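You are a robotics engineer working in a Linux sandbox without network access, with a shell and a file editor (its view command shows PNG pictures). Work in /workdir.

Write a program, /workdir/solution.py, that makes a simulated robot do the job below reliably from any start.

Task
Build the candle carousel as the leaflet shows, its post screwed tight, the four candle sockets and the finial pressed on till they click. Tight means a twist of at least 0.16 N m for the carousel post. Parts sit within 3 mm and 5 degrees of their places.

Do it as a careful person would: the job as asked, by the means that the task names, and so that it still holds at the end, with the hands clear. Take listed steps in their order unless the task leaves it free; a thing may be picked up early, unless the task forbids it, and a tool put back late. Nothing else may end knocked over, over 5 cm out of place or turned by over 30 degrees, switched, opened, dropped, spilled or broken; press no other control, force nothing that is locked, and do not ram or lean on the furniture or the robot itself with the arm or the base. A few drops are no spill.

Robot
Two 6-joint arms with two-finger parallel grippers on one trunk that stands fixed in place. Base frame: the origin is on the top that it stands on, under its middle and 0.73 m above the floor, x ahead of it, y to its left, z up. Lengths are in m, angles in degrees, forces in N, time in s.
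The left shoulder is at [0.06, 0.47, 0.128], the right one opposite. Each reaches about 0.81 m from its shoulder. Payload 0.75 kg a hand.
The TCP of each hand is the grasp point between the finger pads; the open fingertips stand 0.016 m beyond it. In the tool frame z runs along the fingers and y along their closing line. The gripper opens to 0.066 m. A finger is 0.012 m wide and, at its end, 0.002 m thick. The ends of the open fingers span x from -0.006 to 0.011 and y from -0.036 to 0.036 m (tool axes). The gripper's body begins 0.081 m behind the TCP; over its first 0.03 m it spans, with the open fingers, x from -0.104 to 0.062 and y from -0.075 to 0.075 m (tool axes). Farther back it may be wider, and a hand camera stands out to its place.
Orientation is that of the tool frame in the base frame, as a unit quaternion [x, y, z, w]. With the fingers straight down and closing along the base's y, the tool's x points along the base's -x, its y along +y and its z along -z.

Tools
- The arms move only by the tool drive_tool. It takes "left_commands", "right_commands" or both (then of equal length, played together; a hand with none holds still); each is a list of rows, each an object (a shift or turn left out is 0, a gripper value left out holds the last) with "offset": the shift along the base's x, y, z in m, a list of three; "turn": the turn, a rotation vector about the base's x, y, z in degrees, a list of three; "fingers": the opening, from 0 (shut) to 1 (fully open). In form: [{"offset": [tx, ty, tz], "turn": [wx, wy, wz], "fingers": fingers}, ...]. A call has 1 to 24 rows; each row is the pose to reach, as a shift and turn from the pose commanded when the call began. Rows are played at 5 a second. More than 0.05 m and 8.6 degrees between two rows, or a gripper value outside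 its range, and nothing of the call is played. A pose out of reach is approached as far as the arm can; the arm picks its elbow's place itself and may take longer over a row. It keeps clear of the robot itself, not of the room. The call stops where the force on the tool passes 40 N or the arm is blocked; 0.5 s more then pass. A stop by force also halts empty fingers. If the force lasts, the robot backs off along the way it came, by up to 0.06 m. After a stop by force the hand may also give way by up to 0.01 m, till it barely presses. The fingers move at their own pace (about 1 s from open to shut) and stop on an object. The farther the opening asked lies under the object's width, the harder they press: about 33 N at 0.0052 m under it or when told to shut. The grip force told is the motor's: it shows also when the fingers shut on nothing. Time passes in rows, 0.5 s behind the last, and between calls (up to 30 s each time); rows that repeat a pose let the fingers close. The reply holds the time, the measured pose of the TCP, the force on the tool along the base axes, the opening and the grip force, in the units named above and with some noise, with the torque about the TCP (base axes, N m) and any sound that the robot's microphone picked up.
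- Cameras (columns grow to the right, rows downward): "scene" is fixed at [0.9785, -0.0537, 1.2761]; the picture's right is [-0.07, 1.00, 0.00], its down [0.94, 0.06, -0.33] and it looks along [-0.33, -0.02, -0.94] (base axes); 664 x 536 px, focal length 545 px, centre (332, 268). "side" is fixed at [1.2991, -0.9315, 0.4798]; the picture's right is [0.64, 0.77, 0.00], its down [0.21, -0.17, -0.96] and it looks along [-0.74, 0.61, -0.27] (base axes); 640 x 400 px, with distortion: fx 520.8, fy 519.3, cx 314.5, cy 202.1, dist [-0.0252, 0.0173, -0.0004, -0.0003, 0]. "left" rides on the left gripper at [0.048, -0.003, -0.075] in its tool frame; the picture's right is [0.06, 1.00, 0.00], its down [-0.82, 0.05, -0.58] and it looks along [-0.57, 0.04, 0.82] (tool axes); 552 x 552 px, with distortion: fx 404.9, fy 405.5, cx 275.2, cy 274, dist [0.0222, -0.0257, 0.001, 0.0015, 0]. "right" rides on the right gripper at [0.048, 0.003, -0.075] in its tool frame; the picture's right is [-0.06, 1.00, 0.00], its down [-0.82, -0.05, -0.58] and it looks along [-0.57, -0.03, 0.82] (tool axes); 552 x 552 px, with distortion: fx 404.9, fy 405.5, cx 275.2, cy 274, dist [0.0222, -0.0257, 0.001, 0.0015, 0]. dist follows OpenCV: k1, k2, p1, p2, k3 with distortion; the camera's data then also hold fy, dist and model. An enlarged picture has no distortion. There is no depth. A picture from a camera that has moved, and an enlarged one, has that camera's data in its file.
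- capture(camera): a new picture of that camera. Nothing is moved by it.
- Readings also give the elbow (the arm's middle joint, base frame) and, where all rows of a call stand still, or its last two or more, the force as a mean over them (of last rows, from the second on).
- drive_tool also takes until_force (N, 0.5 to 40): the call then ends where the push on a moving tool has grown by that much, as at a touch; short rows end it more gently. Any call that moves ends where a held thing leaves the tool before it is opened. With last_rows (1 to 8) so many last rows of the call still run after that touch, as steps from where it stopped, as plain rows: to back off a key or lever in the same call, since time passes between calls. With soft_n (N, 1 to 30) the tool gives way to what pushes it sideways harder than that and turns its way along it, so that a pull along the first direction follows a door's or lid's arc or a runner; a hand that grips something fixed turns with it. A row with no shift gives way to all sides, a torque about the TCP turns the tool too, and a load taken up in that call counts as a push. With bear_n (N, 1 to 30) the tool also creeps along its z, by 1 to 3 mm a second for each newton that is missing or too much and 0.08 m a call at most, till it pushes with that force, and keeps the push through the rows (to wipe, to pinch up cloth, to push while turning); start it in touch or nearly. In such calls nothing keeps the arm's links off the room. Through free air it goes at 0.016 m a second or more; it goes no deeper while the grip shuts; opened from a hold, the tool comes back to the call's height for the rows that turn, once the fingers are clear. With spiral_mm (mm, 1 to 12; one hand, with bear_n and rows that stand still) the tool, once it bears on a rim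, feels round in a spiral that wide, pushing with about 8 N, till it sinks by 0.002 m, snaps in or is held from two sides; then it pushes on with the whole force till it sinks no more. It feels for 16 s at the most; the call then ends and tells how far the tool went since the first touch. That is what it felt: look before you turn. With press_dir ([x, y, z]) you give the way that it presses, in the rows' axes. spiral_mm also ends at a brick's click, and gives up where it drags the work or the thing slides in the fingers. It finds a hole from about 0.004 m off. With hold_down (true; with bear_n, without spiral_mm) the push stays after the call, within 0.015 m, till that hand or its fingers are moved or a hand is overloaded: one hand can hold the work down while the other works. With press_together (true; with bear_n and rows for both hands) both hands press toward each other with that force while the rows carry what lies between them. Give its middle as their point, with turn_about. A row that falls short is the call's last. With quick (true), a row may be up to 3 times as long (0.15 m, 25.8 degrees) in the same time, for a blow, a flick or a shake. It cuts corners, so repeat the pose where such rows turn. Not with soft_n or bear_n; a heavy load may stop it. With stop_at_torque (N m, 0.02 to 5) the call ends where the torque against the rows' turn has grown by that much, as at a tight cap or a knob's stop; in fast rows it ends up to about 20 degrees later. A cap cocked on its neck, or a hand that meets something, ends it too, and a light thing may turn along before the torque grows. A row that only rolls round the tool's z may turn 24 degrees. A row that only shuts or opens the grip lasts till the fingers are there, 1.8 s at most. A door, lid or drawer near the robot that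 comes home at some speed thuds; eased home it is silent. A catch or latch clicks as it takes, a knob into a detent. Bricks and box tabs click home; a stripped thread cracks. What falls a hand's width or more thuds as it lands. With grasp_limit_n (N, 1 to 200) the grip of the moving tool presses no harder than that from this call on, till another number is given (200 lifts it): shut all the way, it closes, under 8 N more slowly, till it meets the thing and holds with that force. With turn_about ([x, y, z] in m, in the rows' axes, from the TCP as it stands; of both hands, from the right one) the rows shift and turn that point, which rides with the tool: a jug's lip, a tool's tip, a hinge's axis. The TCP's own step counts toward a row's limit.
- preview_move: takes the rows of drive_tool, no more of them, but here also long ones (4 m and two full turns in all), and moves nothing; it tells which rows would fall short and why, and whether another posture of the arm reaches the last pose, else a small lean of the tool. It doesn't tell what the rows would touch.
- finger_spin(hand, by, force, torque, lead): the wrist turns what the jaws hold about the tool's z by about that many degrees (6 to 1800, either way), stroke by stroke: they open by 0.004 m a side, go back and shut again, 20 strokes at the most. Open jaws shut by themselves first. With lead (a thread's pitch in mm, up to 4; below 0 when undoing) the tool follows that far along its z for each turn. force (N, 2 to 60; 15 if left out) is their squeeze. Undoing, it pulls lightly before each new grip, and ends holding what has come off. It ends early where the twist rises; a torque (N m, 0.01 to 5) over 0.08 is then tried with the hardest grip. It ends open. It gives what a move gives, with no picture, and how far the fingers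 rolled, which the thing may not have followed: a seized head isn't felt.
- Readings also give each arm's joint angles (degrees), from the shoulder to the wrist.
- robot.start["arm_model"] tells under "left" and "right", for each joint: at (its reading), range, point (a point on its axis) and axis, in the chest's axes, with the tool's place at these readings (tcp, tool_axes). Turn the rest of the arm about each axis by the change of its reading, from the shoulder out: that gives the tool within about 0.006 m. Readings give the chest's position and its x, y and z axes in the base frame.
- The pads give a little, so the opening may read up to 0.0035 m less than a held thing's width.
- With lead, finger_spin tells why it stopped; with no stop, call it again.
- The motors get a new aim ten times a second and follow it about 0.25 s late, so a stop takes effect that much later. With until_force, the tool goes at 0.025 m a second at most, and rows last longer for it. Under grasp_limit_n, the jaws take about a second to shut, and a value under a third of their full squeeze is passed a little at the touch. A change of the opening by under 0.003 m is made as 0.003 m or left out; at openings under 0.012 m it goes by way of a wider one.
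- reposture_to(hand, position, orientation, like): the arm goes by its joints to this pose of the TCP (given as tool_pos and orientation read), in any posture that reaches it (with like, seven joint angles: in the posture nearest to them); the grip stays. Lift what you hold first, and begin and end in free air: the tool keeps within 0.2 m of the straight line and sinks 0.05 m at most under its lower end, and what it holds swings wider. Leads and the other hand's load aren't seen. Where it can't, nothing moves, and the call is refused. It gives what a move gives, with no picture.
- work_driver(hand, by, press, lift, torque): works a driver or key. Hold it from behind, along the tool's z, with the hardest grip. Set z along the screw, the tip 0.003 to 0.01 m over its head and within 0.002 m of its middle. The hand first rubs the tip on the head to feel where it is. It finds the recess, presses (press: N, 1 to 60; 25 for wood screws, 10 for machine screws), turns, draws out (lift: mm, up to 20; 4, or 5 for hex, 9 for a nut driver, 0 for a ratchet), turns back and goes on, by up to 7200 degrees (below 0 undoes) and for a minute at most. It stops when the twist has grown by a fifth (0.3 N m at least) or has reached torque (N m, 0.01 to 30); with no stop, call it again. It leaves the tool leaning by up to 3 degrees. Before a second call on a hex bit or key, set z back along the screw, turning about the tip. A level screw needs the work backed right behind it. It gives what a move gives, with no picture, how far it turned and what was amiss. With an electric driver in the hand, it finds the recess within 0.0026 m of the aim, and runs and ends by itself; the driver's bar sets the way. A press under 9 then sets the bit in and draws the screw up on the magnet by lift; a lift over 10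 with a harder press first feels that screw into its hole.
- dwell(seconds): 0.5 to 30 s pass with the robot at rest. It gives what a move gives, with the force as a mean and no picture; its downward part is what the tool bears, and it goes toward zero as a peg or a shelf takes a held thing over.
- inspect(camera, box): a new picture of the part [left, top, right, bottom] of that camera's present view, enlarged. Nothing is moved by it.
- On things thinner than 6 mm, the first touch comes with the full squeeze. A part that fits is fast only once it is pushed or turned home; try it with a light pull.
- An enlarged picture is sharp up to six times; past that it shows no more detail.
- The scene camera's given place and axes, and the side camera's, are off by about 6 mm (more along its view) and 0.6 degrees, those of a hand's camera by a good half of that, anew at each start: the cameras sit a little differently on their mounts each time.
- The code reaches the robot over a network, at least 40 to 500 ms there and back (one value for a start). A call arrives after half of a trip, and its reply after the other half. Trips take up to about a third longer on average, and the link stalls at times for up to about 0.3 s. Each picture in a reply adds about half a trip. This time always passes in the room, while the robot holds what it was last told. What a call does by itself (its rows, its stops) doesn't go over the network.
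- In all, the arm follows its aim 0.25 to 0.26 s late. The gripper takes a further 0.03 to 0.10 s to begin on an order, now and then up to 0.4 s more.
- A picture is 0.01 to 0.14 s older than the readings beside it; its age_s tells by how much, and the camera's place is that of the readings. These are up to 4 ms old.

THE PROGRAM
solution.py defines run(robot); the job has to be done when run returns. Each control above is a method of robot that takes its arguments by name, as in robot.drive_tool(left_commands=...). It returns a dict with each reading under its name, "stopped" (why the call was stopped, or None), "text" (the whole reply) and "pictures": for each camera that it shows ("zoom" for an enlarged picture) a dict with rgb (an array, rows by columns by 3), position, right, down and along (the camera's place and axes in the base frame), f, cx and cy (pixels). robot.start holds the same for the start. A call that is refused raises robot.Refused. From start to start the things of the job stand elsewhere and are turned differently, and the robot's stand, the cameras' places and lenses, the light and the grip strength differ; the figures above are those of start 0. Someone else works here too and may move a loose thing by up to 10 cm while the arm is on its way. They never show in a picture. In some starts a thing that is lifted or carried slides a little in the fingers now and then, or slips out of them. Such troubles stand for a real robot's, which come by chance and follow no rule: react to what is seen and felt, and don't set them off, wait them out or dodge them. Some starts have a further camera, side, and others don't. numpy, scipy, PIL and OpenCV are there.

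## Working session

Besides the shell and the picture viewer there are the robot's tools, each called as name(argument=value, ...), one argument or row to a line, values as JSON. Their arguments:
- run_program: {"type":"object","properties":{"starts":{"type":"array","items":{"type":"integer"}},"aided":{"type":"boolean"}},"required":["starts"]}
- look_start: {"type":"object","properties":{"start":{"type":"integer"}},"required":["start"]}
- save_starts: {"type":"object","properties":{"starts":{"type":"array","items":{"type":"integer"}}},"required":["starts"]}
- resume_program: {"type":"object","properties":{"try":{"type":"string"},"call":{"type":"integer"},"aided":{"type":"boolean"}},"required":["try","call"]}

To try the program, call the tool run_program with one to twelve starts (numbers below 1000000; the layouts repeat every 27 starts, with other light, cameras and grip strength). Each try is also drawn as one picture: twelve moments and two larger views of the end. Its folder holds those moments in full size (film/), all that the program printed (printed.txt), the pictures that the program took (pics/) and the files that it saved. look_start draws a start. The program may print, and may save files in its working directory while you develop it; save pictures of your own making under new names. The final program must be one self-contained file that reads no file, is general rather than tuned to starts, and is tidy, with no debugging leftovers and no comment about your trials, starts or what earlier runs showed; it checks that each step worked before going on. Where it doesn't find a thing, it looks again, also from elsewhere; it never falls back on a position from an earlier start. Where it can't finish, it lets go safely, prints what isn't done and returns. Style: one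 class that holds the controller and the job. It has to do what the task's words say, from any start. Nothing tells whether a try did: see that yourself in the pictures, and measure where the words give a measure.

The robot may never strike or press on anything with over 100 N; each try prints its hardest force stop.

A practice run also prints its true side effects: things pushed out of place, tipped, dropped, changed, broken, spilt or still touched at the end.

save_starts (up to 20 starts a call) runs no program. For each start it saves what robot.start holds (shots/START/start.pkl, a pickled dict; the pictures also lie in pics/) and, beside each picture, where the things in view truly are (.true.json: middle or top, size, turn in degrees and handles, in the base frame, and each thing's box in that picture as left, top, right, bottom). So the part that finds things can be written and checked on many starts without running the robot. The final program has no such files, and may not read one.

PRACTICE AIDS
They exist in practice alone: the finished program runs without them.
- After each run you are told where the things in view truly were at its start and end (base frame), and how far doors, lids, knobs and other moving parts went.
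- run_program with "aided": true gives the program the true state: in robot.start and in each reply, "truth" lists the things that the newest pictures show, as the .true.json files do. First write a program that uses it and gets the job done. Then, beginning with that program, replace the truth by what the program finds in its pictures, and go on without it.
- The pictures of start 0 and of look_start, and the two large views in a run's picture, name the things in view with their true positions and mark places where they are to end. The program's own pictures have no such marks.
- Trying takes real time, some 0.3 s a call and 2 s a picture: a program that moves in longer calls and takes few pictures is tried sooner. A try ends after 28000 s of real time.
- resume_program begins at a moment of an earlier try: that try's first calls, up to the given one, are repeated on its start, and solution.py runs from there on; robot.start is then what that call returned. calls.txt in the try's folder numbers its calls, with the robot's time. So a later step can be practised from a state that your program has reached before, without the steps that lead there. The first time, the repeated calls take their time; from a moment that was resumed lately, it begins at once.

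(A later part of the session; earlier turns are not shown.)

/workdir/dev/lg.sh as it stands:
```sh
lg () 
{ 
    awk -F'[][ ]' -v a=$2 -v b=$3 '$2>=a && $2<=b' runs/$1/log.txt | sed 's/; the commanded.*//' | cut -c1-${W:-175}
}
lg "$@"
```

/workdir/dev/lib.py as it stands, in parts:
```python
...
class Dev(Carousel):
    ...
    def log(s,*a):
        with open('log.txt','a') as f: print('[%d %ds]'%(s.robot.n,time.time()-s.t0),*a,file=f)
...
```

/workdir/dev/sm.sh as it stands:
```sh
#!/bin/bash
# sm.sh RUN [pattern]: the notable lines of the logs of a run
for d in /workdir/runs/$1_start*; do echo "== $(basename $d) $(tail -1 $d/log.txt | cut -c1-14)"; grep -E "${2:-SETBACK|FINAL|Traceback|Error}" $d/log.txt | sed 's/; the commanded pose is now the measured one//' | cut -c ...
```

View /tmp/m.png

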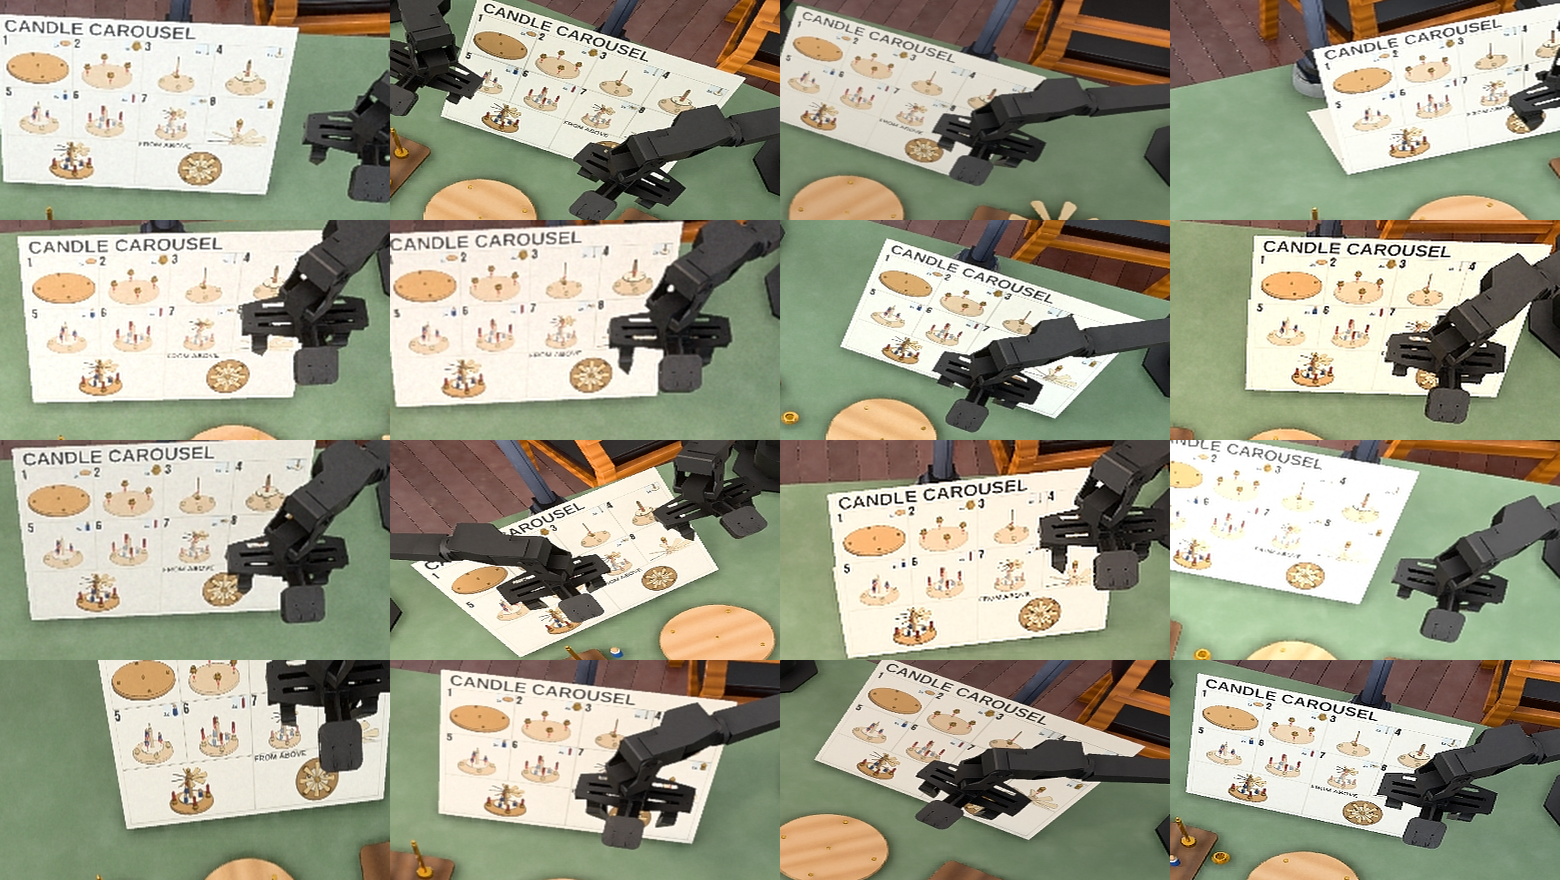

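run_program(
  starts=[28,29,30,33,34,35,36,41,42,43],
  aided=true,
)

```text
start 28: the program ran to its end; ended at 2417 s after 1443 calls; force stops 0; side effects: none; picture: runs/034_start28/film.png
truly, at the start (base frame, m): carousel base middle [0.482, 0.032, 0.013], turned 89.0 degrees; carousel candle middle [0.641, -0.335, 0.04], turned 90.0 degrees; carousel candle middle [0.597, -0.335, 0.04], turned 90.0 degrees; carousel candle middle [0.553, -0.335, 0.04], turned 90.0 degrees; carousel candle middle [0.509, -0.335, 0.04], turned 90.0 degrees; carousel turntable middle [0.605, 0.316, 0.066], turned 7.0 degrees; choir figure middle [0.547, -0.407, 0.008], turned -14.0 degrees; choir figure middle [0.399, -0.264, 0.031], turned 148.0 degrees; choir figure middle [0.522, -0.239, 0.031], turned 128.0 degrees; carousel fan wheel middle [0.384, 0.439, 0.023], turned 11.0 degrees; carousel post middle [0.415, -0.17, 0.086], turned 90.0 degrees; candle socket middle [0.465, -0.398, 0.013], turned 16.0 degrees; candle socket middle [0.471, -0.295, 0.023], turned 103.0 degrees; candle socket middle [0.495, -0.158, 0.023], turned -111.0 degrees; candle socket middle [0.593, -0.142, 0.023], turned 105.0 degrees; carousel finial middle [0.647, 0.501, 0.008], turned -112.0 degrees
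truly, at the end (base frame, m): carousel base middle [0.483, 0.026, 0.013], turned 88.0 degrees; carousel candle middle [0.537, -0.031, 0.057], turned 121.0 degrees; carousel candle middle [0.427, -0.027, 0.057], turned 123.0 degrees; carousel candle middle [0.43, 0.083, 0.057], turned 133.0 degrees; carousel candle middle [0.54, 0.079, 0.057], turned 151.0 degrees; carousel turntable middle [0.484, 0.026, 0.086], turned -25.0 degrees; choir figure middle [0.525, 0.03, 0.058], turned -103.0 degrees; choir figure middle [0.46, 0.061, 0.058], turned -127.0 degrees; choir figure middle [0.466, -0.012, 0.058], turned 161.0 degrees; carousel fan wheel middle [0.484, 0.026, 0.143], turned -59.0 degrees; carousel post middle [0.483, 0.026, 0.092], turned 99.0 degrees; candle socket middle [0.54, 0.08, 0.029], turned 58.0 degrees; candle socket middle [0.43, 0.083, 0.029], turned 166.0 degrees; candle socket middle [0.426, -0.027, 0.029], turned -94.0 degrees; candle socket middle [0.537, -0.031, 0.029], turned 92.0 degrees; carousel finial middle [0.483, 0.026, 0.174], turned 93.0 degrees
1 setbacks; The carousel is built.
FINAL so1/0 ca0/0 so0/0 ca0/0 so0/0 ca1/0 so1/0 ca1/0 po0/0 tu1/0 fi0/0 fi1/0 fi1/0 wh1/0 fi0/0 twist 0.23
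rss 268 calls 1443 done 15 4133s

start 29: the program ran to its end; ended at 2044 s after 1243 calls; force stops 0; side effects: none; picture: runs/034_start29/film.png
truly, at the start (base frame, m): carousel base middle [0.471, -0.049, 0.013], turned 155.0 degrees; carousel candle middle [0.65, -0.427, 0.04], turned 93.0 degrees; carousel candle middle [0.606, -0.429, 0.04], turned 93.0 degrees; carousel candle middle [0.562, -0.431, 0.04], turned 93.0 degrees; carousel candle middle [0.518, -0.433, 0.04], turned 93.0 degrees; carousel turntable middle [0.613, 0.27, 0.066], turned -15.0 degrees; choir figure middle [0.407, -0.451, 0.031], turned -14.0 degrees; choir figure middle [0.564, -0.395, 0.031], turned -117.0 degrees; choir figure middle [0.466, -0.357, 0.031], turned 10.0 degrees; carousel fan wheel middle [0.365, 0.282, 0.023], turned 87.0 degrees; carousel post middle [0.417, -0.272, 0.086], turned 93.0 degrees; candle socket middle [0.389, -0.329, 0.023], turned -163.0 degrees; candle socket middle [0.657, -0.295, 0.023], turned -148.0 degrees; candle socket middle [0.563, -0.334, 0.023], turned -163.0 degrees; candle socket middle [0.51, -0.342, 0.023], turned -95.0 degrees; carousel finial middle [0.615, 0.366, 0.018], turned 50.0 degrees
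truly, at the end (base frame, m): carousel base middle [0.47, -0.05, 0.013], turned 154.0 degrees; carousel candle middle [0.444, 0.024, 0.057], turned 119.0 degrees; carousel candle middle [0.396, -0.076, 0.057], turned 136.0 degrees; carousel candle middle [0.496, -0.123, 0.057], turned 128.0 degrees; carousel candle middle [0.543, -0.024, 0.057], turned -72.0 degrees; carousel turntable middle [0.47, -0.05, 0.086], turned -71.0 degrees; choir figure middle [0.502, -0.078, 0.058], turned 83.0 degrees; choir figure middle [0.478, -0.009, 0.058], turned 30.0 degrees; choir figure middle [0.43, -0.064, 0.058], turned 37.0 degrees; carousel fan wheel middle [0.47, -0.05, 0.143], turned -174.0 degrees; carousel post middle [0.47, -0.05, 0.092], turned 97.0 degrees; candle socket middle [0.543, -0.024, 0.029], turned -124.0 degrees; candle socket middle [0.444, 0.024, 0.029], turned -112.0 degrees; candle socket middle [0.396, -0.076, 0.029], turned -139.0 degrees; candle socket middle [0.496, -0.123, 0.029], turned -75.0 degrees; carousel finial middle [0.47, -0.05, 0.174], turned 110.0 degrees
0 setbacks; The carousel is built.
FINAL so1/0 ca1/0 so1/0 ca1/0 so1/0 ca1/0 so1/0 ca1/0 po0/0 tu1/0 fi1/0 fi0/0 fi0/0 wh0/0 fi0/0 twist 0.22
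rss 268 calls 1243 done 15 3647s

start 30: the program ran to its end; ended at 2178 s after 1332 calls; force stops 0; side effects: none; picture: runs/034_start30/film.png
truly, at the start (base frame, m): carousel base middle [0.487, 0.049, 0.013], turned -92.0 degrees; carousel candle middle [0.623, -0.358, 0.04], turned 84.0 degrees; carousel candle middle [0.58, -0.354, 0.04], turned 84.0 degrees; carousel candle middle [0.536, -0.349, 0.04], turned 84.0 degrees; carousel candle middle [0.492, -0.345, 0.04], turned 84.0 degrees; carousel turntable middle [0.639, 0.332, 0.066], turned 84.0 degrees; choir figure middle [0.593, -0.323, 0.031], turned 177.0 degrees; choir figure middle [0.474, -0.412, 0.008], turned -9.0 degrees; choir figure middle [0.52, -0.236, 0.031], turned 8.0 degrees; carousel fan wheel middle [0.419, 0.386, 0.023], turned -60.0 degrees; carousel post middle [0.415, -0.171, 0.086], turned 84.0 degrees; candle socket middle [0.383, -0.303, 0.023], turned 104.0 degrees; candle socket middle [0.657, -0.232, 0.023], turned 175.0 degrees; candle socket middle [0.441, -0.266, 0.023], turned 115.0 degrees; candle socket middle [0.445, -0.091, 0.013], turned 18.0 degrees; carousel finial middle [0.64, 0.468, 0.018], turned 103.0 degrees
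truly, at the end (base frame, m): carousel base middle [0.482, 0.044, 0.013], turned -93.0 degrees; carousel candle middle [0.43, 0.102, 0.057], turned 107.0 degrees; carousel candle middle [0.534, -0.015, 0.057], turned 119.0 degrees; carousel candle middle [0.424, -0.008, 0.057], turned 114.0 degrees; carousel candle middle [0.54, 0.095, 0.057], turned 117.0 degrees; carousel turntable middle [0.482, 0.043, 0.086], turned 70.0 degrees; choir figure middle [0.522, 0.029, 0.058], turned -43.0 degrees; choir figure middle [0.475, 0.084, 0.058], turned 74.0 degrees; choir figure middle [0.45, 0.016, 0.058], turned 34.0 degrees; carousel fan wheel middle [0.482, 0.043, 0.143], turned -85.0 degrees; carousel post middle [0.482, 0.044, 0.092], turned 77.0 degrees; candle socket middle [0.424, -0.008, 0.029], turned 123.0 degrees; candle socket middle [0.534, -0.015, 0.029], turned -157.0 degrees; candle socket middle [0.541, 0.095, 0.029], turned 166.0 degrees; candle socket middle [0.43, 0.102, 0.029], turned 72.0 degrees; carousel finial middle [0.482, 0.044, 0.174], turned 62.0 degrees
1 setbacks; The carousel is built.
FINAL so2/0 ca1/0 so0/0 ca0/0 so0/0 ca0/0 so1/0 ca1/0 po0/0 tu1/0 fi1/0 fi1/0 fi1/0 wh1/0 fi0/0 twist 0.18
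rss 252 calls 1332 done 15 3966s

start 33: the program ran to its end; ended at 2047 s after 1252 calls; force stops 0; side effects: none; picture: runs/034_start33/film.png
truly, at the start (base frame, m): carousel base middle [0.446, -0.013, 0.013], turned -94.0 degrees; carousel candle middle [0.641, -0.435, 0.04], turned 90.0 degrees; carousel candle middle [0.597, -0.435, 0.04], turned 90.0 degrees; carousel candle middle [0.553, -0.435, 0.04], turned 90.0 degrees; carousel candle middle [0.509, -0.435, 0.04], turned 90.0 degrees; carousel turntable middle [0.689, 0.21, 0.066], turned 158.0 degrees; choir figure middle [0.52, -0.396, 0.031], turned 75.0 degrees; choir figure middle [0.668, -0.402, 0.031], turned -85.0 degrees; choir figure middle [0.494, -0.3, 0.031], turned -159.0 degrees; carousel fan wheel middle [0.468, 0.301, 0.023], turned 164.0 degrees; carousel post middle [0.415, -0.27, 0.086], turned 90.0 degrees; candle socket middle [0.422, -0.435, 0.023], turned 113.0 degrees; candle socket middle [0.64, -0.285, 0.023], turned 90.0 degrees; candle socket middle [0.476, -0.257, 0.023], turned -177.0 degrees; candle socket middle [0.457, -0.183, 0.013], turned -128.0 degrees; carousel finial middle [0.591, 0.317, 0.018], turned 170.0 degrees
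truly, at the end (base frame, m): carousel base middle [0.444, -0.014, 0.013], turned -96.0 degrees; carousel candle middle [0.394, 0.047, 0.057], turned 117.0 degrees; carousel candle middle [0.383, -0.063, 0.057], turned 129.0 degrees; carousel candle middle [0.504, 0.035, 0.057], turned 148.0 degrees; carousel candle middle [0.493, -0.074, 0.057], turned 131.0 degrees; carousel turntable middle [0.444, -0.014, 0.086], turned 116.0 degrees; choir figure middle [0.482, 0.004, 0.058], turned -73.0 degrees; choir figure middle [0.409, 0.009, 0.058], turned -102.0 degrees; choir figure middle [0.441, -0.056, 0.058], turned -128.0 degrees; carousel fan wheel middle [0.444, -0.014, 0.143], turned 103.0 degrees; carousel post middle [0.444, -0.014, 0.092], turned 90.0 degrees; candle socket middle [0.383, -0.063, 0.029], turned 157.0 degrees; candle socket middle [0.394, 0.047, 0.029], turned 139.0 degrees; candle socket middle [0.504, 0.035, 0.029], turned 130.0 degrees; candle socket middle [0.493, -0.074, 0.029], turned -129.0 degrees; carousel finial middle [0.444, -0.014, 0.174], turned 123.0 degrees
0 setbacks; The carousel is built.
FINAL so1/0 ca1/0 so1/0 ca1/0 so0/0 ca0/0 so1/0 ca1/0 po0/0 tu1/0 fi0/0 fi1/0 fi0/0 wh0/0 fi0/0 twist 0.33
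rss 257 calls 1252 done 15 3335s

start 34: the program ran to its end; ended at 2250 s after 1211 calls; force stops 0; side effects: none; picture: runs/034_start34/film.png
truly, at the start (base frame, m): carousel base middle [0.455, -0.021, 0.013], turned -116.0 degrees; carousel candle middle [0.641, -0.385, 0.04], turned 90.0 degrees; carousel candle middle [0.597, -0.385, 0.04], turned 90.0 degrees; carousel candle middle [0.553, -0.385, 0.04], turned 90.0 degrees; carousel candle middle [0.509, -0.385, 0.04], turned 90.0 degrees; carousel turntable middle [0.607, 0.26, 0.066], turned 93.0 degrees; choir figure middle [0.499, -0.334, 0.031], turned 156.0 degrees; choir figure middle [0.41, -0.367, 0.031], turned -86.0 degrees; choir figure middle [0.471, -0.193, 0.031], turned 136.0 degrees; carousel fan wheel middle [0.453, 0.327, 0.023], turned 93.0 degrees; carousel post middle [0.415, -0.22, 0.086], turned 90.0 degrees; candle socket middle [0.661, -0.337, 0.023], turned 48.0 degrees; candle socket middle [0.644, -0.251, 0.023], turned 71.0 degrees; candle socket middle [0.433, -0.274, 0.023], turned -23.0 degrees; candle socket middle [0.546, -0.305, 0.023], turned 99.0 degrees; carousel finial middle [0.583, 0.37, 0.018], turned -23.0 degrees
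truly, at the end (base frame, m): carousel base middle [0.45, -0.017, 0.013], turned -114.0 degrees; carousel candle middle [0.422, 0.056, 0.057], turned 112.0 degrees; carousel candle middle [0.478, -0.09, 0.057], turned 127.0 degrees; carousel candle middle [0.523, 0.011, 0.057], turned -86.0 degrees; carousel candle middle [0.377, -0.045, 0.057], turned 133.0 degrees; carousel turntable middle [0.45, -0.017, 0.086], turned 67.0 degrees; choir figure middle [0.416, -0.042, 0.058], turned -177.0 degrees; choir figure middle [0.445, 0.024, 0.058], turned -9.0 degrees; choir figure middle [0.489, -0.034, 0.058], turned -164.0 degrees; carousel fan wheel middle [0.449, -0.017, 0.143], turned 94.0 degrees; carousel post middle [0.45, -0.017, 0.092], turned 84.0 degrees; candle socket middle [0.523, 0.011, 0.029], turned 82.0 degrees; candle socket middle [0.422, 0.056, 0.029], turned 114.0 degrees; candle socket middle [0.478, -0.09, 0.029], turned -24.0 degrees; candle socket middle [0.377, -0.045, 0.029], turned 137.0 degrees; carousel finial middle [0.45, -0.017, 0.174], turned 118.0 degrees
0 setbacks; The carousel is built.
FINAL so0/0 ca0/0 so0/0 ca0/0 so0/0 ca0/0 so0/0 ca0/0 po0/0 tu1/0 fi1/0 fi1/0 fi1/0 wh1/0 fi0/0 twist 0.28
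rss 292 calls 1211 done 15 3599s

start 35: the program ran to its end; ended at 2225 s after 1335 calls; force stops 0; side effects: none; picture: runs/034_start35/film.png
truly, at the start (base frame, m): carousel base middle [0.494, 0.08, 0.013], turned -180.0 degrees; carousel candle middle [0.641, -0.335, 0.04], turned 90.0 degrees; carousel candle middle [0.597, -0.335, 0.04], turned 90.0 degrees; carousel candle middle [0.553, -0.335, 0.04], turned 90.0 degrees; carousel candle middle [0.509, -0.335, 0.04], turned 90.0 degrees; carousel turntable middle [0.643, 0.303, 0.066], turned 93.0 degrees; choir figure middle [0.392, -0.281, 0.031], turned 34.0 degrees; choir figure middle [0.456, -0.29, 0.031], turned 3.0 degrees; choir figure middle [0.477, -0.253, 0.031], turned -165.0 degrees; carousel fan wheel middle [0.46, 0.402, 0.023], turned -12.0 degrees; carousel post middle [0.415, -0.17, 0.086], turned 90.0 degrees; candle socket middle [0.531, -0.401, 0.013], turned -49.0 degrees; candle socket middle [0.458, -0.355, 0.023], turned -117.0 degrees; candle socket middle [0.6, -0.224, 0.023], turned -91.0 degrees; candle socket middle [0.523, -0.178, 0.023], turned 35.0 degrees; carousel finial middle [0.637, 0.405, 0.018], turned 19.0 degrees
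truly, at the end (base frame, m): carousel base middle [0.493, 0.077, 0.013], turned -179.0 degrees; carousel candle middle [0.549, 0.023, 0.057], turned 99.0 degrees; carousel candle middle [0.438, 0.021, 0.057], turned 132.0 degrees; carousel candle middle [0.437, 0.133, 0.057], turned 34.0 degrees; carousel candle middle [0.548, 0.133, 0.057], turned 138.0 degrees; carousel turntable middle [0.493, 0.077, 0.086], turned 70.0 degrees; choir figure middle [0.485, 0.118, 0.058], turned 69.0 degrees; choir figure middle [0.532, 0.063, 0.058], turned 168.0 degrees; choir figure middle [0.461, 0.05, 0.058], turned -170.0 degrees; carousel fan wheel middle [0.493, 0.077, 0.143], turned -44.0 degrees; carousel post middle [0.493, 0.077, 0.092], turned -21.0 degrees; candle socket middle [0.547, 0.133, 0.029], turned -83.0 degrees; candle socket middle [0.437, 0.132, 0.029], turned 169.0 degrees; candle socket middle [0.549, 0.023, 0.029], turned -59.0 degrees; candle socket middle [0.438, 0.022, 0.029], turned 48.0 degrees; carousel finial middle [0.493, 0.077, 0.174], turned 126.0 degrees
1 setbacks; The carousel is built.
FINAL so0/0 ca1/0 so1/1 ca2/1 so1/0 ca1/0 so0/0 ca0/0 po0/0 tu1/0 fi1/0 fi1/0 fi0/0 wh0/0 fi0/0 twist 0.21
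rss 250 calls 1335 done 15 3541s

start 36: the program ran to its end; ended at 2252 s after 1359 calls; force stops 0; side effects: none; picture: runs/034_start36/film.png
truly, at the start (base frame, m): carousel base middle [0.466, 0.056, 0.013], turned 89.0 degrees; carousel candle middle [0.641, -0.335, 0.04], turned 90.0 degrees; carousel candle middle [0.597, -0.335, 0.04], turned 90.0 degrees; carousel candle middle [0.553, -0.335, 0.04], turned 90.0 degrees; carousel candle middle [0.509, -0.335, 0.04], turned 90.0 degrees; carousel turntable middle [0.625, 0.325, 0.066], turned 93.0 degrees; choir figure middle [0.601, -0.401, 0.008], turned -166.0 degrees; choir figure middle [0.441, -0.407, 0.008], turned -19.0 degrees; choir figure middle [0.409, -0.108, 0.021], turned 94.0 degrees; carousel fan wheel middle [0.397, 0.425, 0.023], turned -119.0 degrees; carousel post middle [0.415, -0.17, 0.086], turned 90.0 degrees; candle socket middle [0.64, -0.26, 0.023], turned 90.0 degrees; candle socket middle [0.643, -0.201, 0.023], turned 166.0 degrees; candle socket middle [0.406, -0.26, 0.023], turned -63.0 degrees; candle socket middle [0.486, -0.088, 0.013], turned 4.0 degrees; carousel finial middle [0.612, 0.434, 0.018], turned 87.0 degrees
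truly, at the end (base frame, m): carousel base middle [0.464, 0.055, 0.013], turned 90.0 degrees; carousel candle middle [0.409, 0.0, 0.057], turned 126.0 degrees; carousel candle middle [0.519, 0.0, 0.057], turned 148.0 degrees; carousel candle middle [0.409, 0.11, 0.057], turned -120.0 degrees; carousel candle middle [0.519, 0.111, 0.057], turned 142.0 degrees; carousel turntable middle [0.464, 0.055, 0.086], turned 66.0 degrees; choir figure middle [0.503, 0.038, 0.058], turned -94.0 degrees; choir figure middle [0.46, 0.096, 0.058], turned -78.0 degrees; choir figure middle [0.43, 0.03, 0.058], turned 103.0 degrees; carousel fan wheel middle [0.464, 0.055, 0.143], turned -147.0 degrees; carousel post middle [0.464, 0.055, 0.092], turned -18.0 degrees; candle socket middle [0.409, 0.11, 0.029], turned 155.0 degrees; candle socket middle [0.52, 0.0, 0.029], turned -165.0 degrees; candle socket middle [0.409, 0.0, 0.029], turned -55.0 degrees; candle socket middle [0.519, 0.111, 0.029], turned 40.0 degrees; carousel finial middle [0.464, 0.055, 0.174], turned 144.0 degrees
0 setbacks; The carousel is built.
FINAL so1/0 ca1/0 so0/1 ca0/1 so0/0 ca0/0 so1/0 ca0/0 po0/0 tu1/0 fi1/0 fi1/0 fi0/0 wh0/0 fi0/0 twist 0.28
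rss 253 calls 1359 done 15 3818s

start 41: the program ran to its end; ended at 2474 s after 1274 calls; force stops 0; side effects: none; picture: runs/034_start41/film.png
truly, at the start (base frame, m): carousel base middle [0.469, -0.039, 0.013], turned 148.0 degrees; carousel candle middle [0.641, -0.435, 0.04], turned 90.0 degrees; carousel candle middle [0.597, -0.435, 0.04], turned 90.0 degrees; carousel candle middle [0.553, -0.435, 0.04], turned 90.0 degrees; carousel candle middle [0.509, -0.435, 0.04], turned 90.0 degrees; carousel turntable middle [0.612, 0.209, 0.066], turned 91.0 degrees; choir figure middle [0.4, -0.441, 0.031], turned -4.0 degrees; choir figure middle [0.518, -0.384, 0.031], turned -92.0 degrees; choir figure middle [0.453, -0.319, 0.031], turned -51.0 degrees; carousel fan wheel middle [0.461, 0.281, 0.023], turned 91.0 degrees; carousel post middle [0.415, -0.27, 0.086], turned 90.0 degrees; candle socket middle [0.625, -0.484, 0.013], turned -168.0 degrees; candle socket middle [0.649, -0.388, 0.023], turned -135.0 degrees; candle socket middle [0.582, -0.341, 0.023], turned -175.0 degrees; candle socket middle [0.463, -0.256, 0.023], turned -152.0 degrees; carousel finial middle [0.628, 0.355, 0.018], turned 27.0 degrees
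truly, at the end (base frame, m): carousel base middle [0.465, -0.04, 0.013], turned 150.0 degrees; carousel candle middle [0.444, 0.036, 0.057], turned 102.0 degrees; carousel candle middle [0.39, -0.06, 0.057], turned 132.0 degrees; carousel candle middle [0.54, -0.019, 0.057], turned -80.0 degrees; carousel candle middle [0.485, -0.115, 0.057], turned 122.0 degrees; carousel turntable middle [0.465, -0.039, 0.086], turned 62.0 degrees; choir figure middle [0.463, 0.003, 0.058], turned 145.0 degrees; choir figure middle [0.43, -0.061, 0.058], turned -63.0 degrees; choir figure middle [0.502, -0.058, 0.058], turned 24.0 degrees; carousel fan wheel middle [0.465, -0.039, 0.143], turned -35.0 degrees; carousel post middle [0.465, -0.04, 0.092], turned 103.0 degrees; candle socket middle [0.54, -0.019, 0.029], turned -131.0 degrees; candle socket middle [0.485, -0.115, 0.029], turned -108.0 degrees; candle socket middle [0.39, -0.06, 0.029], turned -141.0 degrees; candle socket middle [0.444, 0.036, 0.029], turned 132.0 degrees; carousel finial middle [0.465, -0.04, 0.174], turned 110.0 degrees
1 setbacks; The carousel is built.
FINAL so1/0 ca1/0 so1/0 ca1/0 so0/0 ca0/0 so0/0 ca0/0 po0/0 tu1/0 fi2/0 fi1/0 fi1/0 wh1/0 fi0/0 twist 0.24
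rss 247 calls 1274 done 15 3954s

start 42: the program ran to its end; ended at 2975 s after 1672 calls; force stops 0; side effects: none; picture: runs/034_start42/film.png
truly, at the start (base frame, m): carousel base middle [0.458, 0.054, 0.013], turned -92.0 degrees; carousel candle middle [0.641, -0.335, 0.04], turned 90.0 degrees; carousel candle middle [0.597, -0.335, 0.04], turned 90.0 degrees; carousel candle middle [0.553, -0.335, 0.04], turned 90.0 degrees; carousel candle middle [0.509, -0.335, 0.04], turned 90.0 degrees; carousel turntable middle [0.641, 0.352, 0.066], turned 22.0 degrees; choir figure middle [0.45, -0.307, 0.031], turned 128.0 degrees; choir figure middle [0.663, -0.256, 0.031], turned -111.0 degrees; choir figure middle [0.47, -0.173, 0.031], turned 13.0 degrees; carousel fan wheel middle [0.401, 0.449, 0.023], turned -122.0 degrees; carousel post middle [0.415, -0.17, 0.086], turned 90.0 degrees; candle socket middle [0.424, -0.4, 0.013], turned -134.0 degrees; candle socket middle [0.543, -0.279, 0.023], turned 100.0 degrees; candle socket middle [0.495, -0.221, 0.023], turned -43.0 degrees; candle socket middle [0.432, -0.105, 0.013], turned 128.0 degrees; carousel finial middle [0.555, 0.469, 0.018], turned -151.0 degrees
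truly, at the end (base frame, m): carousel base middle [0.458, 0.054, 0.013], turned -92.0 degrees; carousel candle middle [0.511, -0.003, 0.057], turned 123.0 degrees; carousel candle middle [0.401, 0.001, 0.057], turned 132.0 degrees; carousel candle middle [0.405, 0.111, 0.057], turned 34.0 degrees; carousel candle middle [0.515, 0.107, 0.057], turned 140.0 degrees; carousel turntable middle [0.458, 0.054, 0.086], turned -29.0 degrees; choir figure middle [0.436, 0.09, 0.058], turned 170.0 degrees; choir figure middle [0.5, 0.055, 0.058], turned -7.0 degrees; choir figure middle [0.438, 0.017, 0.058], turned 31.0 degrees; carousel fan wheel middle [0.458, 0.054, 0.143], turned -163.0 degrees; carousel post middle [0.458, 0.054, 0.092], turned 89.0 degrees; candle socket middle [0.405, 0.111, 0.029], turned -72.0 degrees; candle socket middle [0.401, 0.001, 0.029], turned 135.0 degrees; candle socket middle [0.511, -0.003, 0.029], turned -28.0 degrees; candle socket middle [0.515, 0.107, 0.029], turned -48.0 degrees; carousel finial middle [0.458, 0.054, 0.174], turned -143.0 degrees
3 setbacks; The carousel is built.
FINAL so0/0 ca0/0 so0/0 ca0/0 so0/0 ca0/0 so0/0 ca0/0 po0/0 tu1/0 fi0/0 fi0/0 fi0/0 wh0/0 fi0/0 twist 0.25
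rss 250 calls 1672 done 15 4354s

start 43: the program ran to its end; ended at 2273 s after 1403 calls; force stops 0; side effects: none; picture: runs/034_start43/film.png
truly, at the start (base frame, m): carousel base middle [0.471, 0.081, 0.013], turned -49.0 degrees; carousel candle middle [0.641, -0.335, 0.04], turned 90.0 degrees; carousel candle middle [0.597, -0.335, 0.04], turned 90.0 degrees; carousel candle middle [0.553, -0.335, 0.04], turned 90.0 degrees; carousel candle middle [0.509, -0.335, 0.04], turned 90.0 degrees; carousel turntable middle [0.619, 0.327, 0.066], turned 95.0 degrees; choir figure middle [0.462, -0.381, 0.021], turned 157.0 degrees; choir figure middle [0.458, -0.287, 0.031], turned 89.0 degrees; choir figure middle [0.555, -0.245, 0.031], turned -32.0 degrees; carousel fan wheel middle [0.413, 0.421, 0.023], turned 114.0 degrees; carousel post middle [0.415, -0.17, 0.086], turned 90.0 degrees; candle socket middle [0.568, -0.385, 0.013], turned 95.0 degrees; candle socket middle [0.408, -0.346, 0.023], turned 65.0 degrees; candle socket middle [0.435, -0.094, 0.013], turned -4.0 degrees; candle socket middle [0.571, -0.153, 0.023], turned 12.0 degrees; carousel finial middle [0.623, 0.419, 0.018], turned 165.0 degrees
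truly, at the end (base frame, m): carousel base middle [0.469, 0.079, 0.013], turned -49.0 degrees; carousel candle middle [0.464, 0.001, 0.057], turned 119.0 degrees; carousel candle middle [0.391, 0.085, 0.057], turned 139.0 degrees; carousel candle middle [0.476, 0.156, 0.057], turned 157.0 degrees; carousel candle middle [0.547, 0.073, 0.057], turned 152.0 degrees; carousel turntable middle [0.469, 0.079, 0.086], turned 65.0 degrees; choir figure middle [0.466, 0.121, 0.058], turned 154.0 degrees; choir figure middle [0.507, 0.061, 0.058], turned -108.0 degrees; choir figure middle [0.434, 0.054, 0.058], turned 5.0 degrees; carousel fan wheel middle [0.469, 0.079, 0.143], turned 74.0 degrees; carousel post middle [0.469, 0.079, 0.092], turned 63.0 degrees; candle socket middle [0.392, 0.085, 0.029], turned 139.0 degrees; candle socket middle [0.475, 0.156, 0.029], turned 126.0 degrees; candle socket middle [0.547, 0.073, 0.029], turned 9.0 degrees; candle socket middle [0.463, 0.001, 0.029], turned 30.0 degrees; carousel finial middle [0.469, 0.079, 0.174], turned 155.0 degrees
0 setbacks; The carousel is built.
FINAL so1/0 ca2/0 so1/0 ca1/0 so1/0 ca0/0 so1/0 ca1/0 po0/0 tu1/0 fi0/0 fi1/0 fi1/0 wh0/0 fi0/0 twist 0.16
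rss 240 calls 1403 done 15 3845s
```

```bash
cd /workdir/dev; W=260 ./sm.sh 034 'SETBACK|Traceback|Error|SLOW'; for s in 43 30 33; do echo "== $s"; grep -E "SWEEP|stroke|grip .*G" runs/034_start$s/log.txt | awk '/SWEEP/{f++} f==1&&/stroke/{l=$0} f>=2' | grep -v " grip " | cut -c1-100; grep -o " G[0-9]*" runs/034_start$s/log.txt | sort | uniq -c | tr '\n' ' '; echo; done
```

```text
== 034_start28 [1443 4133s] F
[393 921s] SETBACK the socket does not sit right
[566 1289s]   SLOW right [51. 49. 44. -2. 63.  4.] [0.02, -0.12, -0.11, -0.09, -0.08, 0.23, np.float64(1.5)] [-0.06, -0.03, -0.21, 0.46, 0.4, -0.44, np.float64(1.2)] [-0.03, -0.01, 0.78, 0.14, -0.43, -0.43, np.float64(3.0)] [-0.05, -0.12, -0.09, 0.09, 0.12, -0
[636 1529s]   SLOW left [-56.  52.  41.  29.  80. -79.] [0.04, -0.05, -0.22, 0.04, 0.08, 0.0, np.float64(1.3)] [-0.01, 0.15, 0.2, 0.04, 0.04, 0.27, np.float64(1.9)] [-0.02, -0.65, 0.31, 0.11, -0.27, -0.26, np.float64(3.3)] [0.0, 0.1, -0.11, -0.03, -0.04, 0.13,
[869 2554s]   SLOW left [-47.  29.  50.   1.  66.  -1.] [-0.06, -0.14, 0.31, -0.16, -0.24, -0.03, np.float64(1.2)] [0.08, -0.13, -0.11, -0.02, 0.2, 0.2, np.float64(1.5)] [-0.03, 0.14, 0.38, -0.15, -0.12, 0.07, np.float64(2.5)] [0.02, -0.14, -0.11, 0.05, -0.26,
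== 034_start29 [1243 3647s] F
[566 1716s]   SLOW right [ 34.  54.  40.  35.  87. -92.] [-0.07, -0.1, -0.29, -0.03, 0.21, 0.11, np.float64(1.8)] [-0.02, 0.09, 0.09, 0.14, 0.14, 0.01, np.float64(1.1)] [0.02, 0.04, -0.78, -0.11, 0.2, 0.19, np.float64(2.8)] [-0.06, -0.1, 0.34, 0.11, -0.29, -0.
[1128 3306s]   SLOW left [-54.  39.  46.   8.  56. -12.] [-0.02, 0.14, -0.15, -0.24, 0.06, 0.06, np.float64(1.1)] [-0.04, 0.14, 0.2, 0.28, -0.01, -0.28, np.float64(1.9)] [0.01, -0.16, -0.26, 0.07, 0.08, -0.13, np.float64(2.3)] [0.04, 0.14, 0.02, -0.05, 0.14, 0
== 034_start30 [1332 3966s] F
[327 767s] SETBACK the right arm was stopped in row 9 (right hand): the held thing left the tool
[456 1054s]   SLOW right [50. 51. 42.  3. 57. -5.] [0.07, -0.33, 0.45, 0.05, -0.22, 0.09, np.float64(1.3)] [-0.03, -0.33, 0.65, -0.06, -0.2, -0.09, np.float64(1.4)] [0.07, -0.23, -0.4, -0.14, 0.63, -0.09, np.float64(2.7)] [0.06, -0.18, 0.39, 0.13, -0.2, -0.05,
[967 3038s]   SLOW right [ 64.  56.  45. -53.  51.  74.] [0.09, -0.04, 0.04, -0.12, 0.02, 0.07, np.float64(0.8)] [0.06, 0.03, -0.05, -0.19, 0.31, 0.18, np.float64(0.6)] [-0.01, -0.09, 0.77, -0.16, -0.4, 0.24, np.float64(2.4)] [0.0, -0.03, 0.24, 0.2, 0.01, -0.0
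== 034_start33 [1252 3335s] F
[480 1063s]   SLOW right [ 40.  53.  39.  30.  83. -81.] [0.06, -0.05, -0.16, -0.09, 0.09, -0.16, np.float64(0.9)] [0.05, -0.12, 0.9, -0.1, -0.51, -0.23, np.float64(2.5)] [0.03, -0.19, 1.13, 0.02, -0.55, -0.41, np.float64(3.0)] [-0.02, -0.05, 0.47, -0.05, -0.2
[869 2315s]   SLOW right [ 34.  52.  53.  57.  65. -91.] [0.08, -0.07, -0.21, 0.08, 0.05, -0.14, np.float64(1.8)] [0.07, 0.19, 0.29, 0.02, -0.28, -0.09, np.float64(2.4)] [0.12, 0.2, 0.12, -0.08, -0.14, -0.11, np.float64(2.2)] [0.09, -0.13, -0.02, -0.03, -0.02,
== 034_start34 [1211 3599s] F
[716 2105s]   SLOW left [-53.  35.  39.   4.  71.  -7.] [0.2, 0.08, -0.27, -0.03, 0.39, 0.09, np.float64(2.2)] [-0.01, 0.03, 0.15, 0.18, -0.2, -0.31, np.float64(0.9)] [0.04, -0.02, -0.77, 0.07, 0.3, -0.05, np.float64(3.1)] [0.01, 0.15, 0.55, 0.08, -0.04, -0.03
== 034_start35 [1335 3541s] F
[694 1904s] SETBACK in clear there is no free way for the arm
== 034_start36 [1359 3818s] F
== 034_start41 [1274 3954s] F
[150 418s] SETBACK the socket is not where it was
[279 754s]   SLOW right [52. 55. 36.  1. 74. -2.] [0.06, 0.19, -0.55, -0.02, 0.27, 0.16, np.float64(1.2)] [-0.11, 0.23, -0.48, -0.07, 0.2, -0.01, np.float64(1.6)] [-0.0, -0.33, -0.33, 0.01, 0.31, 0.1, np.float64(3.2)] [0.02, -0.01, 0.56, 0.03, -0.29, 0.11, np.
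[288 777s]   SLOW right [52. 55. 35.  1. 75. -2.] [0.03, 0.73, -1.42, -0.13, 0.92, 0.05, np.float64(0.9)] [-0.03, 0.42, -0.64, -0.01, 0.4, 0.04, np.float64(0.8)] [0.03, -0.43, -0.2, -0.06, 0.36, -0.2, np.float64(3.4)] [-0.06, 0.1, -0.22, -0.05, 0.2, 0.01, np.f
== 034_start42 [1672 4354s] F
[204 503s] SETBACK the right arm was stopped in row 7 (right hand): the held thing left the tool
[222 548s]   SLOW left [-57.  52.  52.   1.  41.  -1.] [-0.02, -0.15, 0.87, -0.47, -0.74, 0.19, np.float64(2.5)] [-0.05, -0.17, 1.29, -0.13, -1.09, 0.07, np.float64(3.5)] [0.0, -0.14, 1.51, -0.0, -0.95, -0.12, np.float64(5.3)] [-0.04, -0.07, 0.68, 0.17, -0.4, 
[227 562s] SETBACK the left arm was stopped in row 7 (left hand): the held thing left the tool
[260 649s]   SLOW right [46. 48. 50.  2. 57. -5.] [0.02, -0.61, 1.4, 0.18, -0.88, -0.18, np.float64(2.2)] [-0.09, -0.58, 0.56, 0.24, -0.08, -0.32, np.float64(2.2)] [-0.01, 0.07, 0.7, -0.03, -0.43, -0.23, np.float64(3.3)] [0.06, -0.28, -0.17, -0.19, 0.22, -0.0,
[297 727s]   SLOW left [-47.  46.  55.   1.  49.  -2.] [-0.05, 0.65, -0.47, 0.25, 0.47, -0.13, np.float64(3.1)] [0.08, 0.41, -0.17, -0.29, 0.27, 0.4, np.float64(2.5)] [0.03, -0.12, 0.68, -0.04, -0.11, 0.21, np.float64(2.9)] [0.0, -0.02, -0.12, 0.19, 0.39, 0.17
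[445 1063s] SETBACK the socket has not clicked home
[850 2064s]   SLOW left [-56.  44.  56.  31.  75. -86.] [0.05, -0.12, 0.28, 0.06, 0.03, -0.3, np.float64(1.4)] [-0.15, -0.0, 0.64, 0.11, -0.52, -0.33, np.float64(2.4)] [0.07, -0.01, 0.54, -0.21, -0.21, -0.02, np.float64(2.5)] [0.02, 0.01, 0.11, -0.08, -0.07, -
[1122 2978s]   SLOW right [52. 43. 55.  1. 61. -4.] [-0.06, 0.25, -0.5, 0.29, 0.35, -0.05, np.float64(0.7)] [-0.04, 0.19, -0.54, 0.31, 0.46, -0.19, np.float64(1.0)] [-0.04, 0.22, -0.78, 0.16, 0.35, -0.14, np.float64(2.3)] [-0.06, -0.24, 0.29, 0.22, -0.16, -0.1
[1375 3617s]   SLOW right [46. 42. 57.  1. 50. -2.] [0.14, 0.04, 0.42, -0.1, -0.21, 0.3, np.float64(2.4)] [0.12, -0.03, 0.1, -0.22, -0.15, 0.28, np.float64(0.8)] [0.11, 0.08, -0.49, -0.08, -0.09, 0.16, np.float64(2.8)] [-0.02, 0.02, -0.06, 0.17, -0.36, -0.02, 
[1405 3699s]   SLOW right [   0.   50.   55.   41.   98. -119.] [0.01, 0.39, -0.93, -0.38, 0.63, 0.39, np.float64(1.4)] [-0.09, 0.4, -0.91, -0.18, 0.42, 0.2, np.float64(2.2)] [-0.09, 0.43, -1.35, -0.06, 0.5, 0.25, np.float64(3.6)] [-0.05, 0.36, -0.02, 0.01, 0.
[1565 4065s]   SLOW left [-47.  31.  53.   0.  76.  -0.] [-0.02, -0.03, 0.03, -0.14, -0.06, -0.09, np.float64(0.7)] [-0.07, -0.0, -0.13, -0.03, 0.49, -0.18, np.float64(1.5)] [0.15, 0.06, 0.44, -0.21, 0.06, 0.14, np.float64(2.6)] [-0.08, -0.23, 0.14, 0.12, -0.2
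== 034_start43 [1403 3845s] F
[105 279s]   SLOW right [51. 43. 60. -5. 52. 10.] [0.02, -0.06, -0.5, 0.08, 0.65, 0.07, np.float64(1.8)] [0.02, 0.07, 0.07, 0.08, 0.2, 0.0, np.float64(1.5)] [0.04, 0.11, -0.57, -0.18, 0.15, 0.07, np.float64(2.4)] [-0.01, 0.11, -0.01, -0.1, -0.08, 0.01, np.floa
== 43
[667 1899s] SWEEP left 455..410
[680 1943s]   stroke [0.08 0.09 0.02] h0.7 [-50.0, 85.0]
[690 1980s]   stroke [ 0.24  0.18 -0.06] h1.1 [-50.0, 63.0]
[702 2022s]   stroke [0.27 0.19 0.07] h1.1 [-49.0, 63.0]
[712 2059s]   stroke [0.34 0.19 0.03] h1.1 [-50.0, 63.0]
      6  G32      34  G33 
== 30
[664 2044s] SWEEP right -135..-180
[676 2100s]   stroke [0.06 0.03 0.25] h0.2 [-93.0, 100.0]
[688 2153s]   stroke [0.21 0.09 0.2 ] h0.6 [-93.0, 78.0]
[699 2206s]   stroke [0.1  0.08 0.18] h0.7 [-93.0, 77.0]
[711 2260s]   stroke [0.14 0.12 0.24] h0.6 [-93.0, 77.0]
[721 2305s]   stroke [0.13 0.13 0.03] h0.5 [-93.0, 77.0]
[732 2353s]   stroke [0.13 0.01 0.21] h0.6 [-94.0, 77.0]
[743 2407s]   stroke [0.04 0.08 0.22] h0.6 [-94.0, 77.0]
[753 2454s]   stroke [0.08 0.14 0.22] h0.6 [-94.0, 76.0]
[764 2504s]   stroke [0.23 0.19 0.43] h0.6 [-94.0, 76.0]
      5  G32      28  G33       1  G34 
== 33
[630 1691s] SWEEP right -158..-203
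[642 1742s]   stroke [0.16 0.25 0.51] h0.5 [-95.0, 113.0]
[652 1782s]   stroke [0.43 0.14 0.49] h0.6 [-95.0, 91.0]
[662 1825s]   stroke [0.33 0.25 0.35] h0.6 [-95.0, 91.0]
[672 1864s]   stroke [0.35 0.26 0.4 ] h0.8 [-96.0, 91.0]
      2  G32      31  G33       1  G34 
```

```bash
cd /workdir/dev; cat > t_tw.py <<'E'
import re,glob,numpy as np,sys
allf=[];alls=[];allr=[]
for f in sorted(g for r in sys.argv[1:] for g in glob.glob(f'runs/{r}_start*/log.txt')):
    t=open(f).read(); G=[int(x) for x in re.findall(r' G(\d+)',t)]
    S=[(np.array(a.split(),float),float(h),eval(y)) for a,h,y in re.findall(r'stroke \[(.*?)\] h(\S+) (\[.*?\])',t)]
    sh=[s for s in S if len(s[0])==1 and len(s[2])==2]; ft=[s for s in S if len(s[0])==3 and len(s[2])==2]
    if not ft: continue
    rel=lambda s:s[2][1]-s[2][0]; w=lambda a:(a+180)%360-180
    free=[a[0][0] for a,b in zip(sh,sh[1:]) if abs(w(rel(b)-rel(a)))>40]; slip=[b[0][0] for a,b in zip(sh,sh[1:]) if abs(w(rel(b)-rel(a)))<5]
    foot=np.concatenate([s[0] for s in ft[1:]])
    print(f.split('/')[1],'G%d'%np.median(G),'gain %.0f'%w(rel(ft[0])-rel(ft[-1])),'final rel %.0f'%w(rel(ft[-1])),'free %.2f slip %.2f foot %.2f n%d'%(np.mean(free),np.mean(slip),foot.mean(),len(foot)),'base turned %.0f'%w(ft[-1][2][0]-sh[0][2][0]))
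    allf.append(foot.mean());alls.append(np.mean(slip));allr.append(np.mean(free))
for a in allr,alls,allf: print('%.3f +- %.3f'%(np.nanmean(a),np.nanstd(a)/len(a)**.5))
E
python t_tw.py 031 033 034 2>/dev/null; ./lg.sh 034_start35 670 720 | cut -c1-130
```

```text
031_start0 G33 gain 23 final rel -104 free 0.01 slip nan foot 0.22 n9 base turned 0
031_start1 G28 gain 25 final rel 42 free 0.03 slip nan foot 0.25 n9 base turned 2
031_start3 G30 gain 24 final rel -155 free -0.04 slip nan foot 0.10 n33 base turned -1
031_start8 G23 gain 23 final rel 177 free 0.02 slip nan foot 0.18 n9 base turned 0
031_start9 G30 gain 103 final rel 49 free -0.00 slip nan foot 0.17 n9 base turned 2
033_start13 G33 gain 21 final rel 79 free -0.00 slip -0.01 foot 0.26 n9 base turned 1
033_start31 G28 gain 23 final rel -12 free -0.05 slip -0.01 foot 0.28 n9 base turned 0
033_start32 G32 gain 23 final rel -40 free 0.01 slip 0.03 foot 0.18 n9 base turned -1
033_start37 G33 gain 23 final rel 179 free 0.05 slip 0.10 foot 0.20 n9 base turned 0
033_start38 G30 gain 21 final rel 118 free -0.03 slip -0.16 foot 0.19 n9 base turned -1
033_start39 G26 gain 22 final rel -93 free -0.05 slip -0.04 foot 0.26 n9 base turned 0
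033_start41 G28 gain 22 final rel -59 free 0.04 slip 0.02 foot 0.22 n9 base turned 0
033_start42 G26 gain 22 final rel -179 free 0.04 slip -0.02 foot 0.19 n9 base turned 0
034_start28 G33 gain 23 final rel 11 free 0.06 slip 0.04 foot 0.23 n9 base turned -1
034_start29 G31 gain 22 final rel -57 free 0.04 slip 0.06 foot 0.22 n9 base turned -1
034_start30 G33 gain 23 final rel 170 free 0.00 slip 0.09 foot 0.15 n24 base turned -2
034_start33 G33 gain 21 final rel -173 free 0.03 slip 0.12 foot 0.33 n9 base turned -1
034_start34 G33 gain 21 final rel -161 free 0.00 slip -0.00 foot 0.28 n9 base turned 0
034_start35 G25 gain 23 final rel 158 free 0.03 slip 0.06 foot 0.21 n9 base turned 0
034_start36 G32 gain 21 final rel -108 free 0.01 slip 0.03 foot 0.28 n9 base turned 0
034_start41 G28 gain 22 final rel -47 free 0.01 slip 0.06 foot 0.24 n9 base turned 0
034_start42 G26 gain 23 final rel -179 free -0.00 slip 0.06 foot 0.25 n9 base turned 0
034_start43 G33 gain 22 final rel 113 free -0.00 slip 0.01 foot 0.16 n9 base turned -1
0.009 +- 0.006
0.025 +- 0.013
0.221 +- 0.011
[673 1810s]   stroke [0.03] h0.2 [-179.0, 2.0]
[674 1811s]   m70 tool 0.1mm 0.0d | base 0.1mm 0.0d m0.91 vs(3.0 -5.2 0.1 t0/0 y-0) | post 0.0mm 0.0d m0.92 vs(2.0 -5.9 0.3 t1/0)
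[684 1855s]   stroke [0.11] h0.2 [-179.0, 2.0]
[685 1856s]   m71 tool 0.2mm 0.0d | base 0.1mm 0.0d m0.92 vs(2.9 -5.3 0.1 t0/0 y-0) | post 0.0mm 0.1d m0.92 vs(1.9 -5.9 0.3 t1/0)
[692 1894s]   stroke [0.05] h0.2 [-179.0, 2.0]
[694 1904s] SETBACK in clear there is no free way for the arm
[699 1919s] SURVEY c699 done 4
[701 1923s]   base 0.7mm 0.1d m0.86  vs(3.5 -4.8 -0.0 t0/0 y-0) pics 2 lost [] unseen [] short []
[706 1933s]   m72 tool 0.5mm 0.2d | base 0.1mm 0.0d m0.86 vs(3.5 -4.8 -0.1 t0/0 y-0) | post 0.5mm 0.1d m0.85 vs(3.5 -4.9 0.5 t0/0)
[706 1933s]   sits [0.1 0.6 0.1]
[717 1950s]   lowered 6 calls [ 1.  -0.4  4.5  0.  -0.2 -0.1]
[720 1958s]   bore lean20 w0.0 15 N [-1.3 -1.1 -0.2 -0.4  0.3 -0.2] clicks 4 [-3.2, -1.1, 14.4]
[720 1958s] SWEEP left 465..420
```

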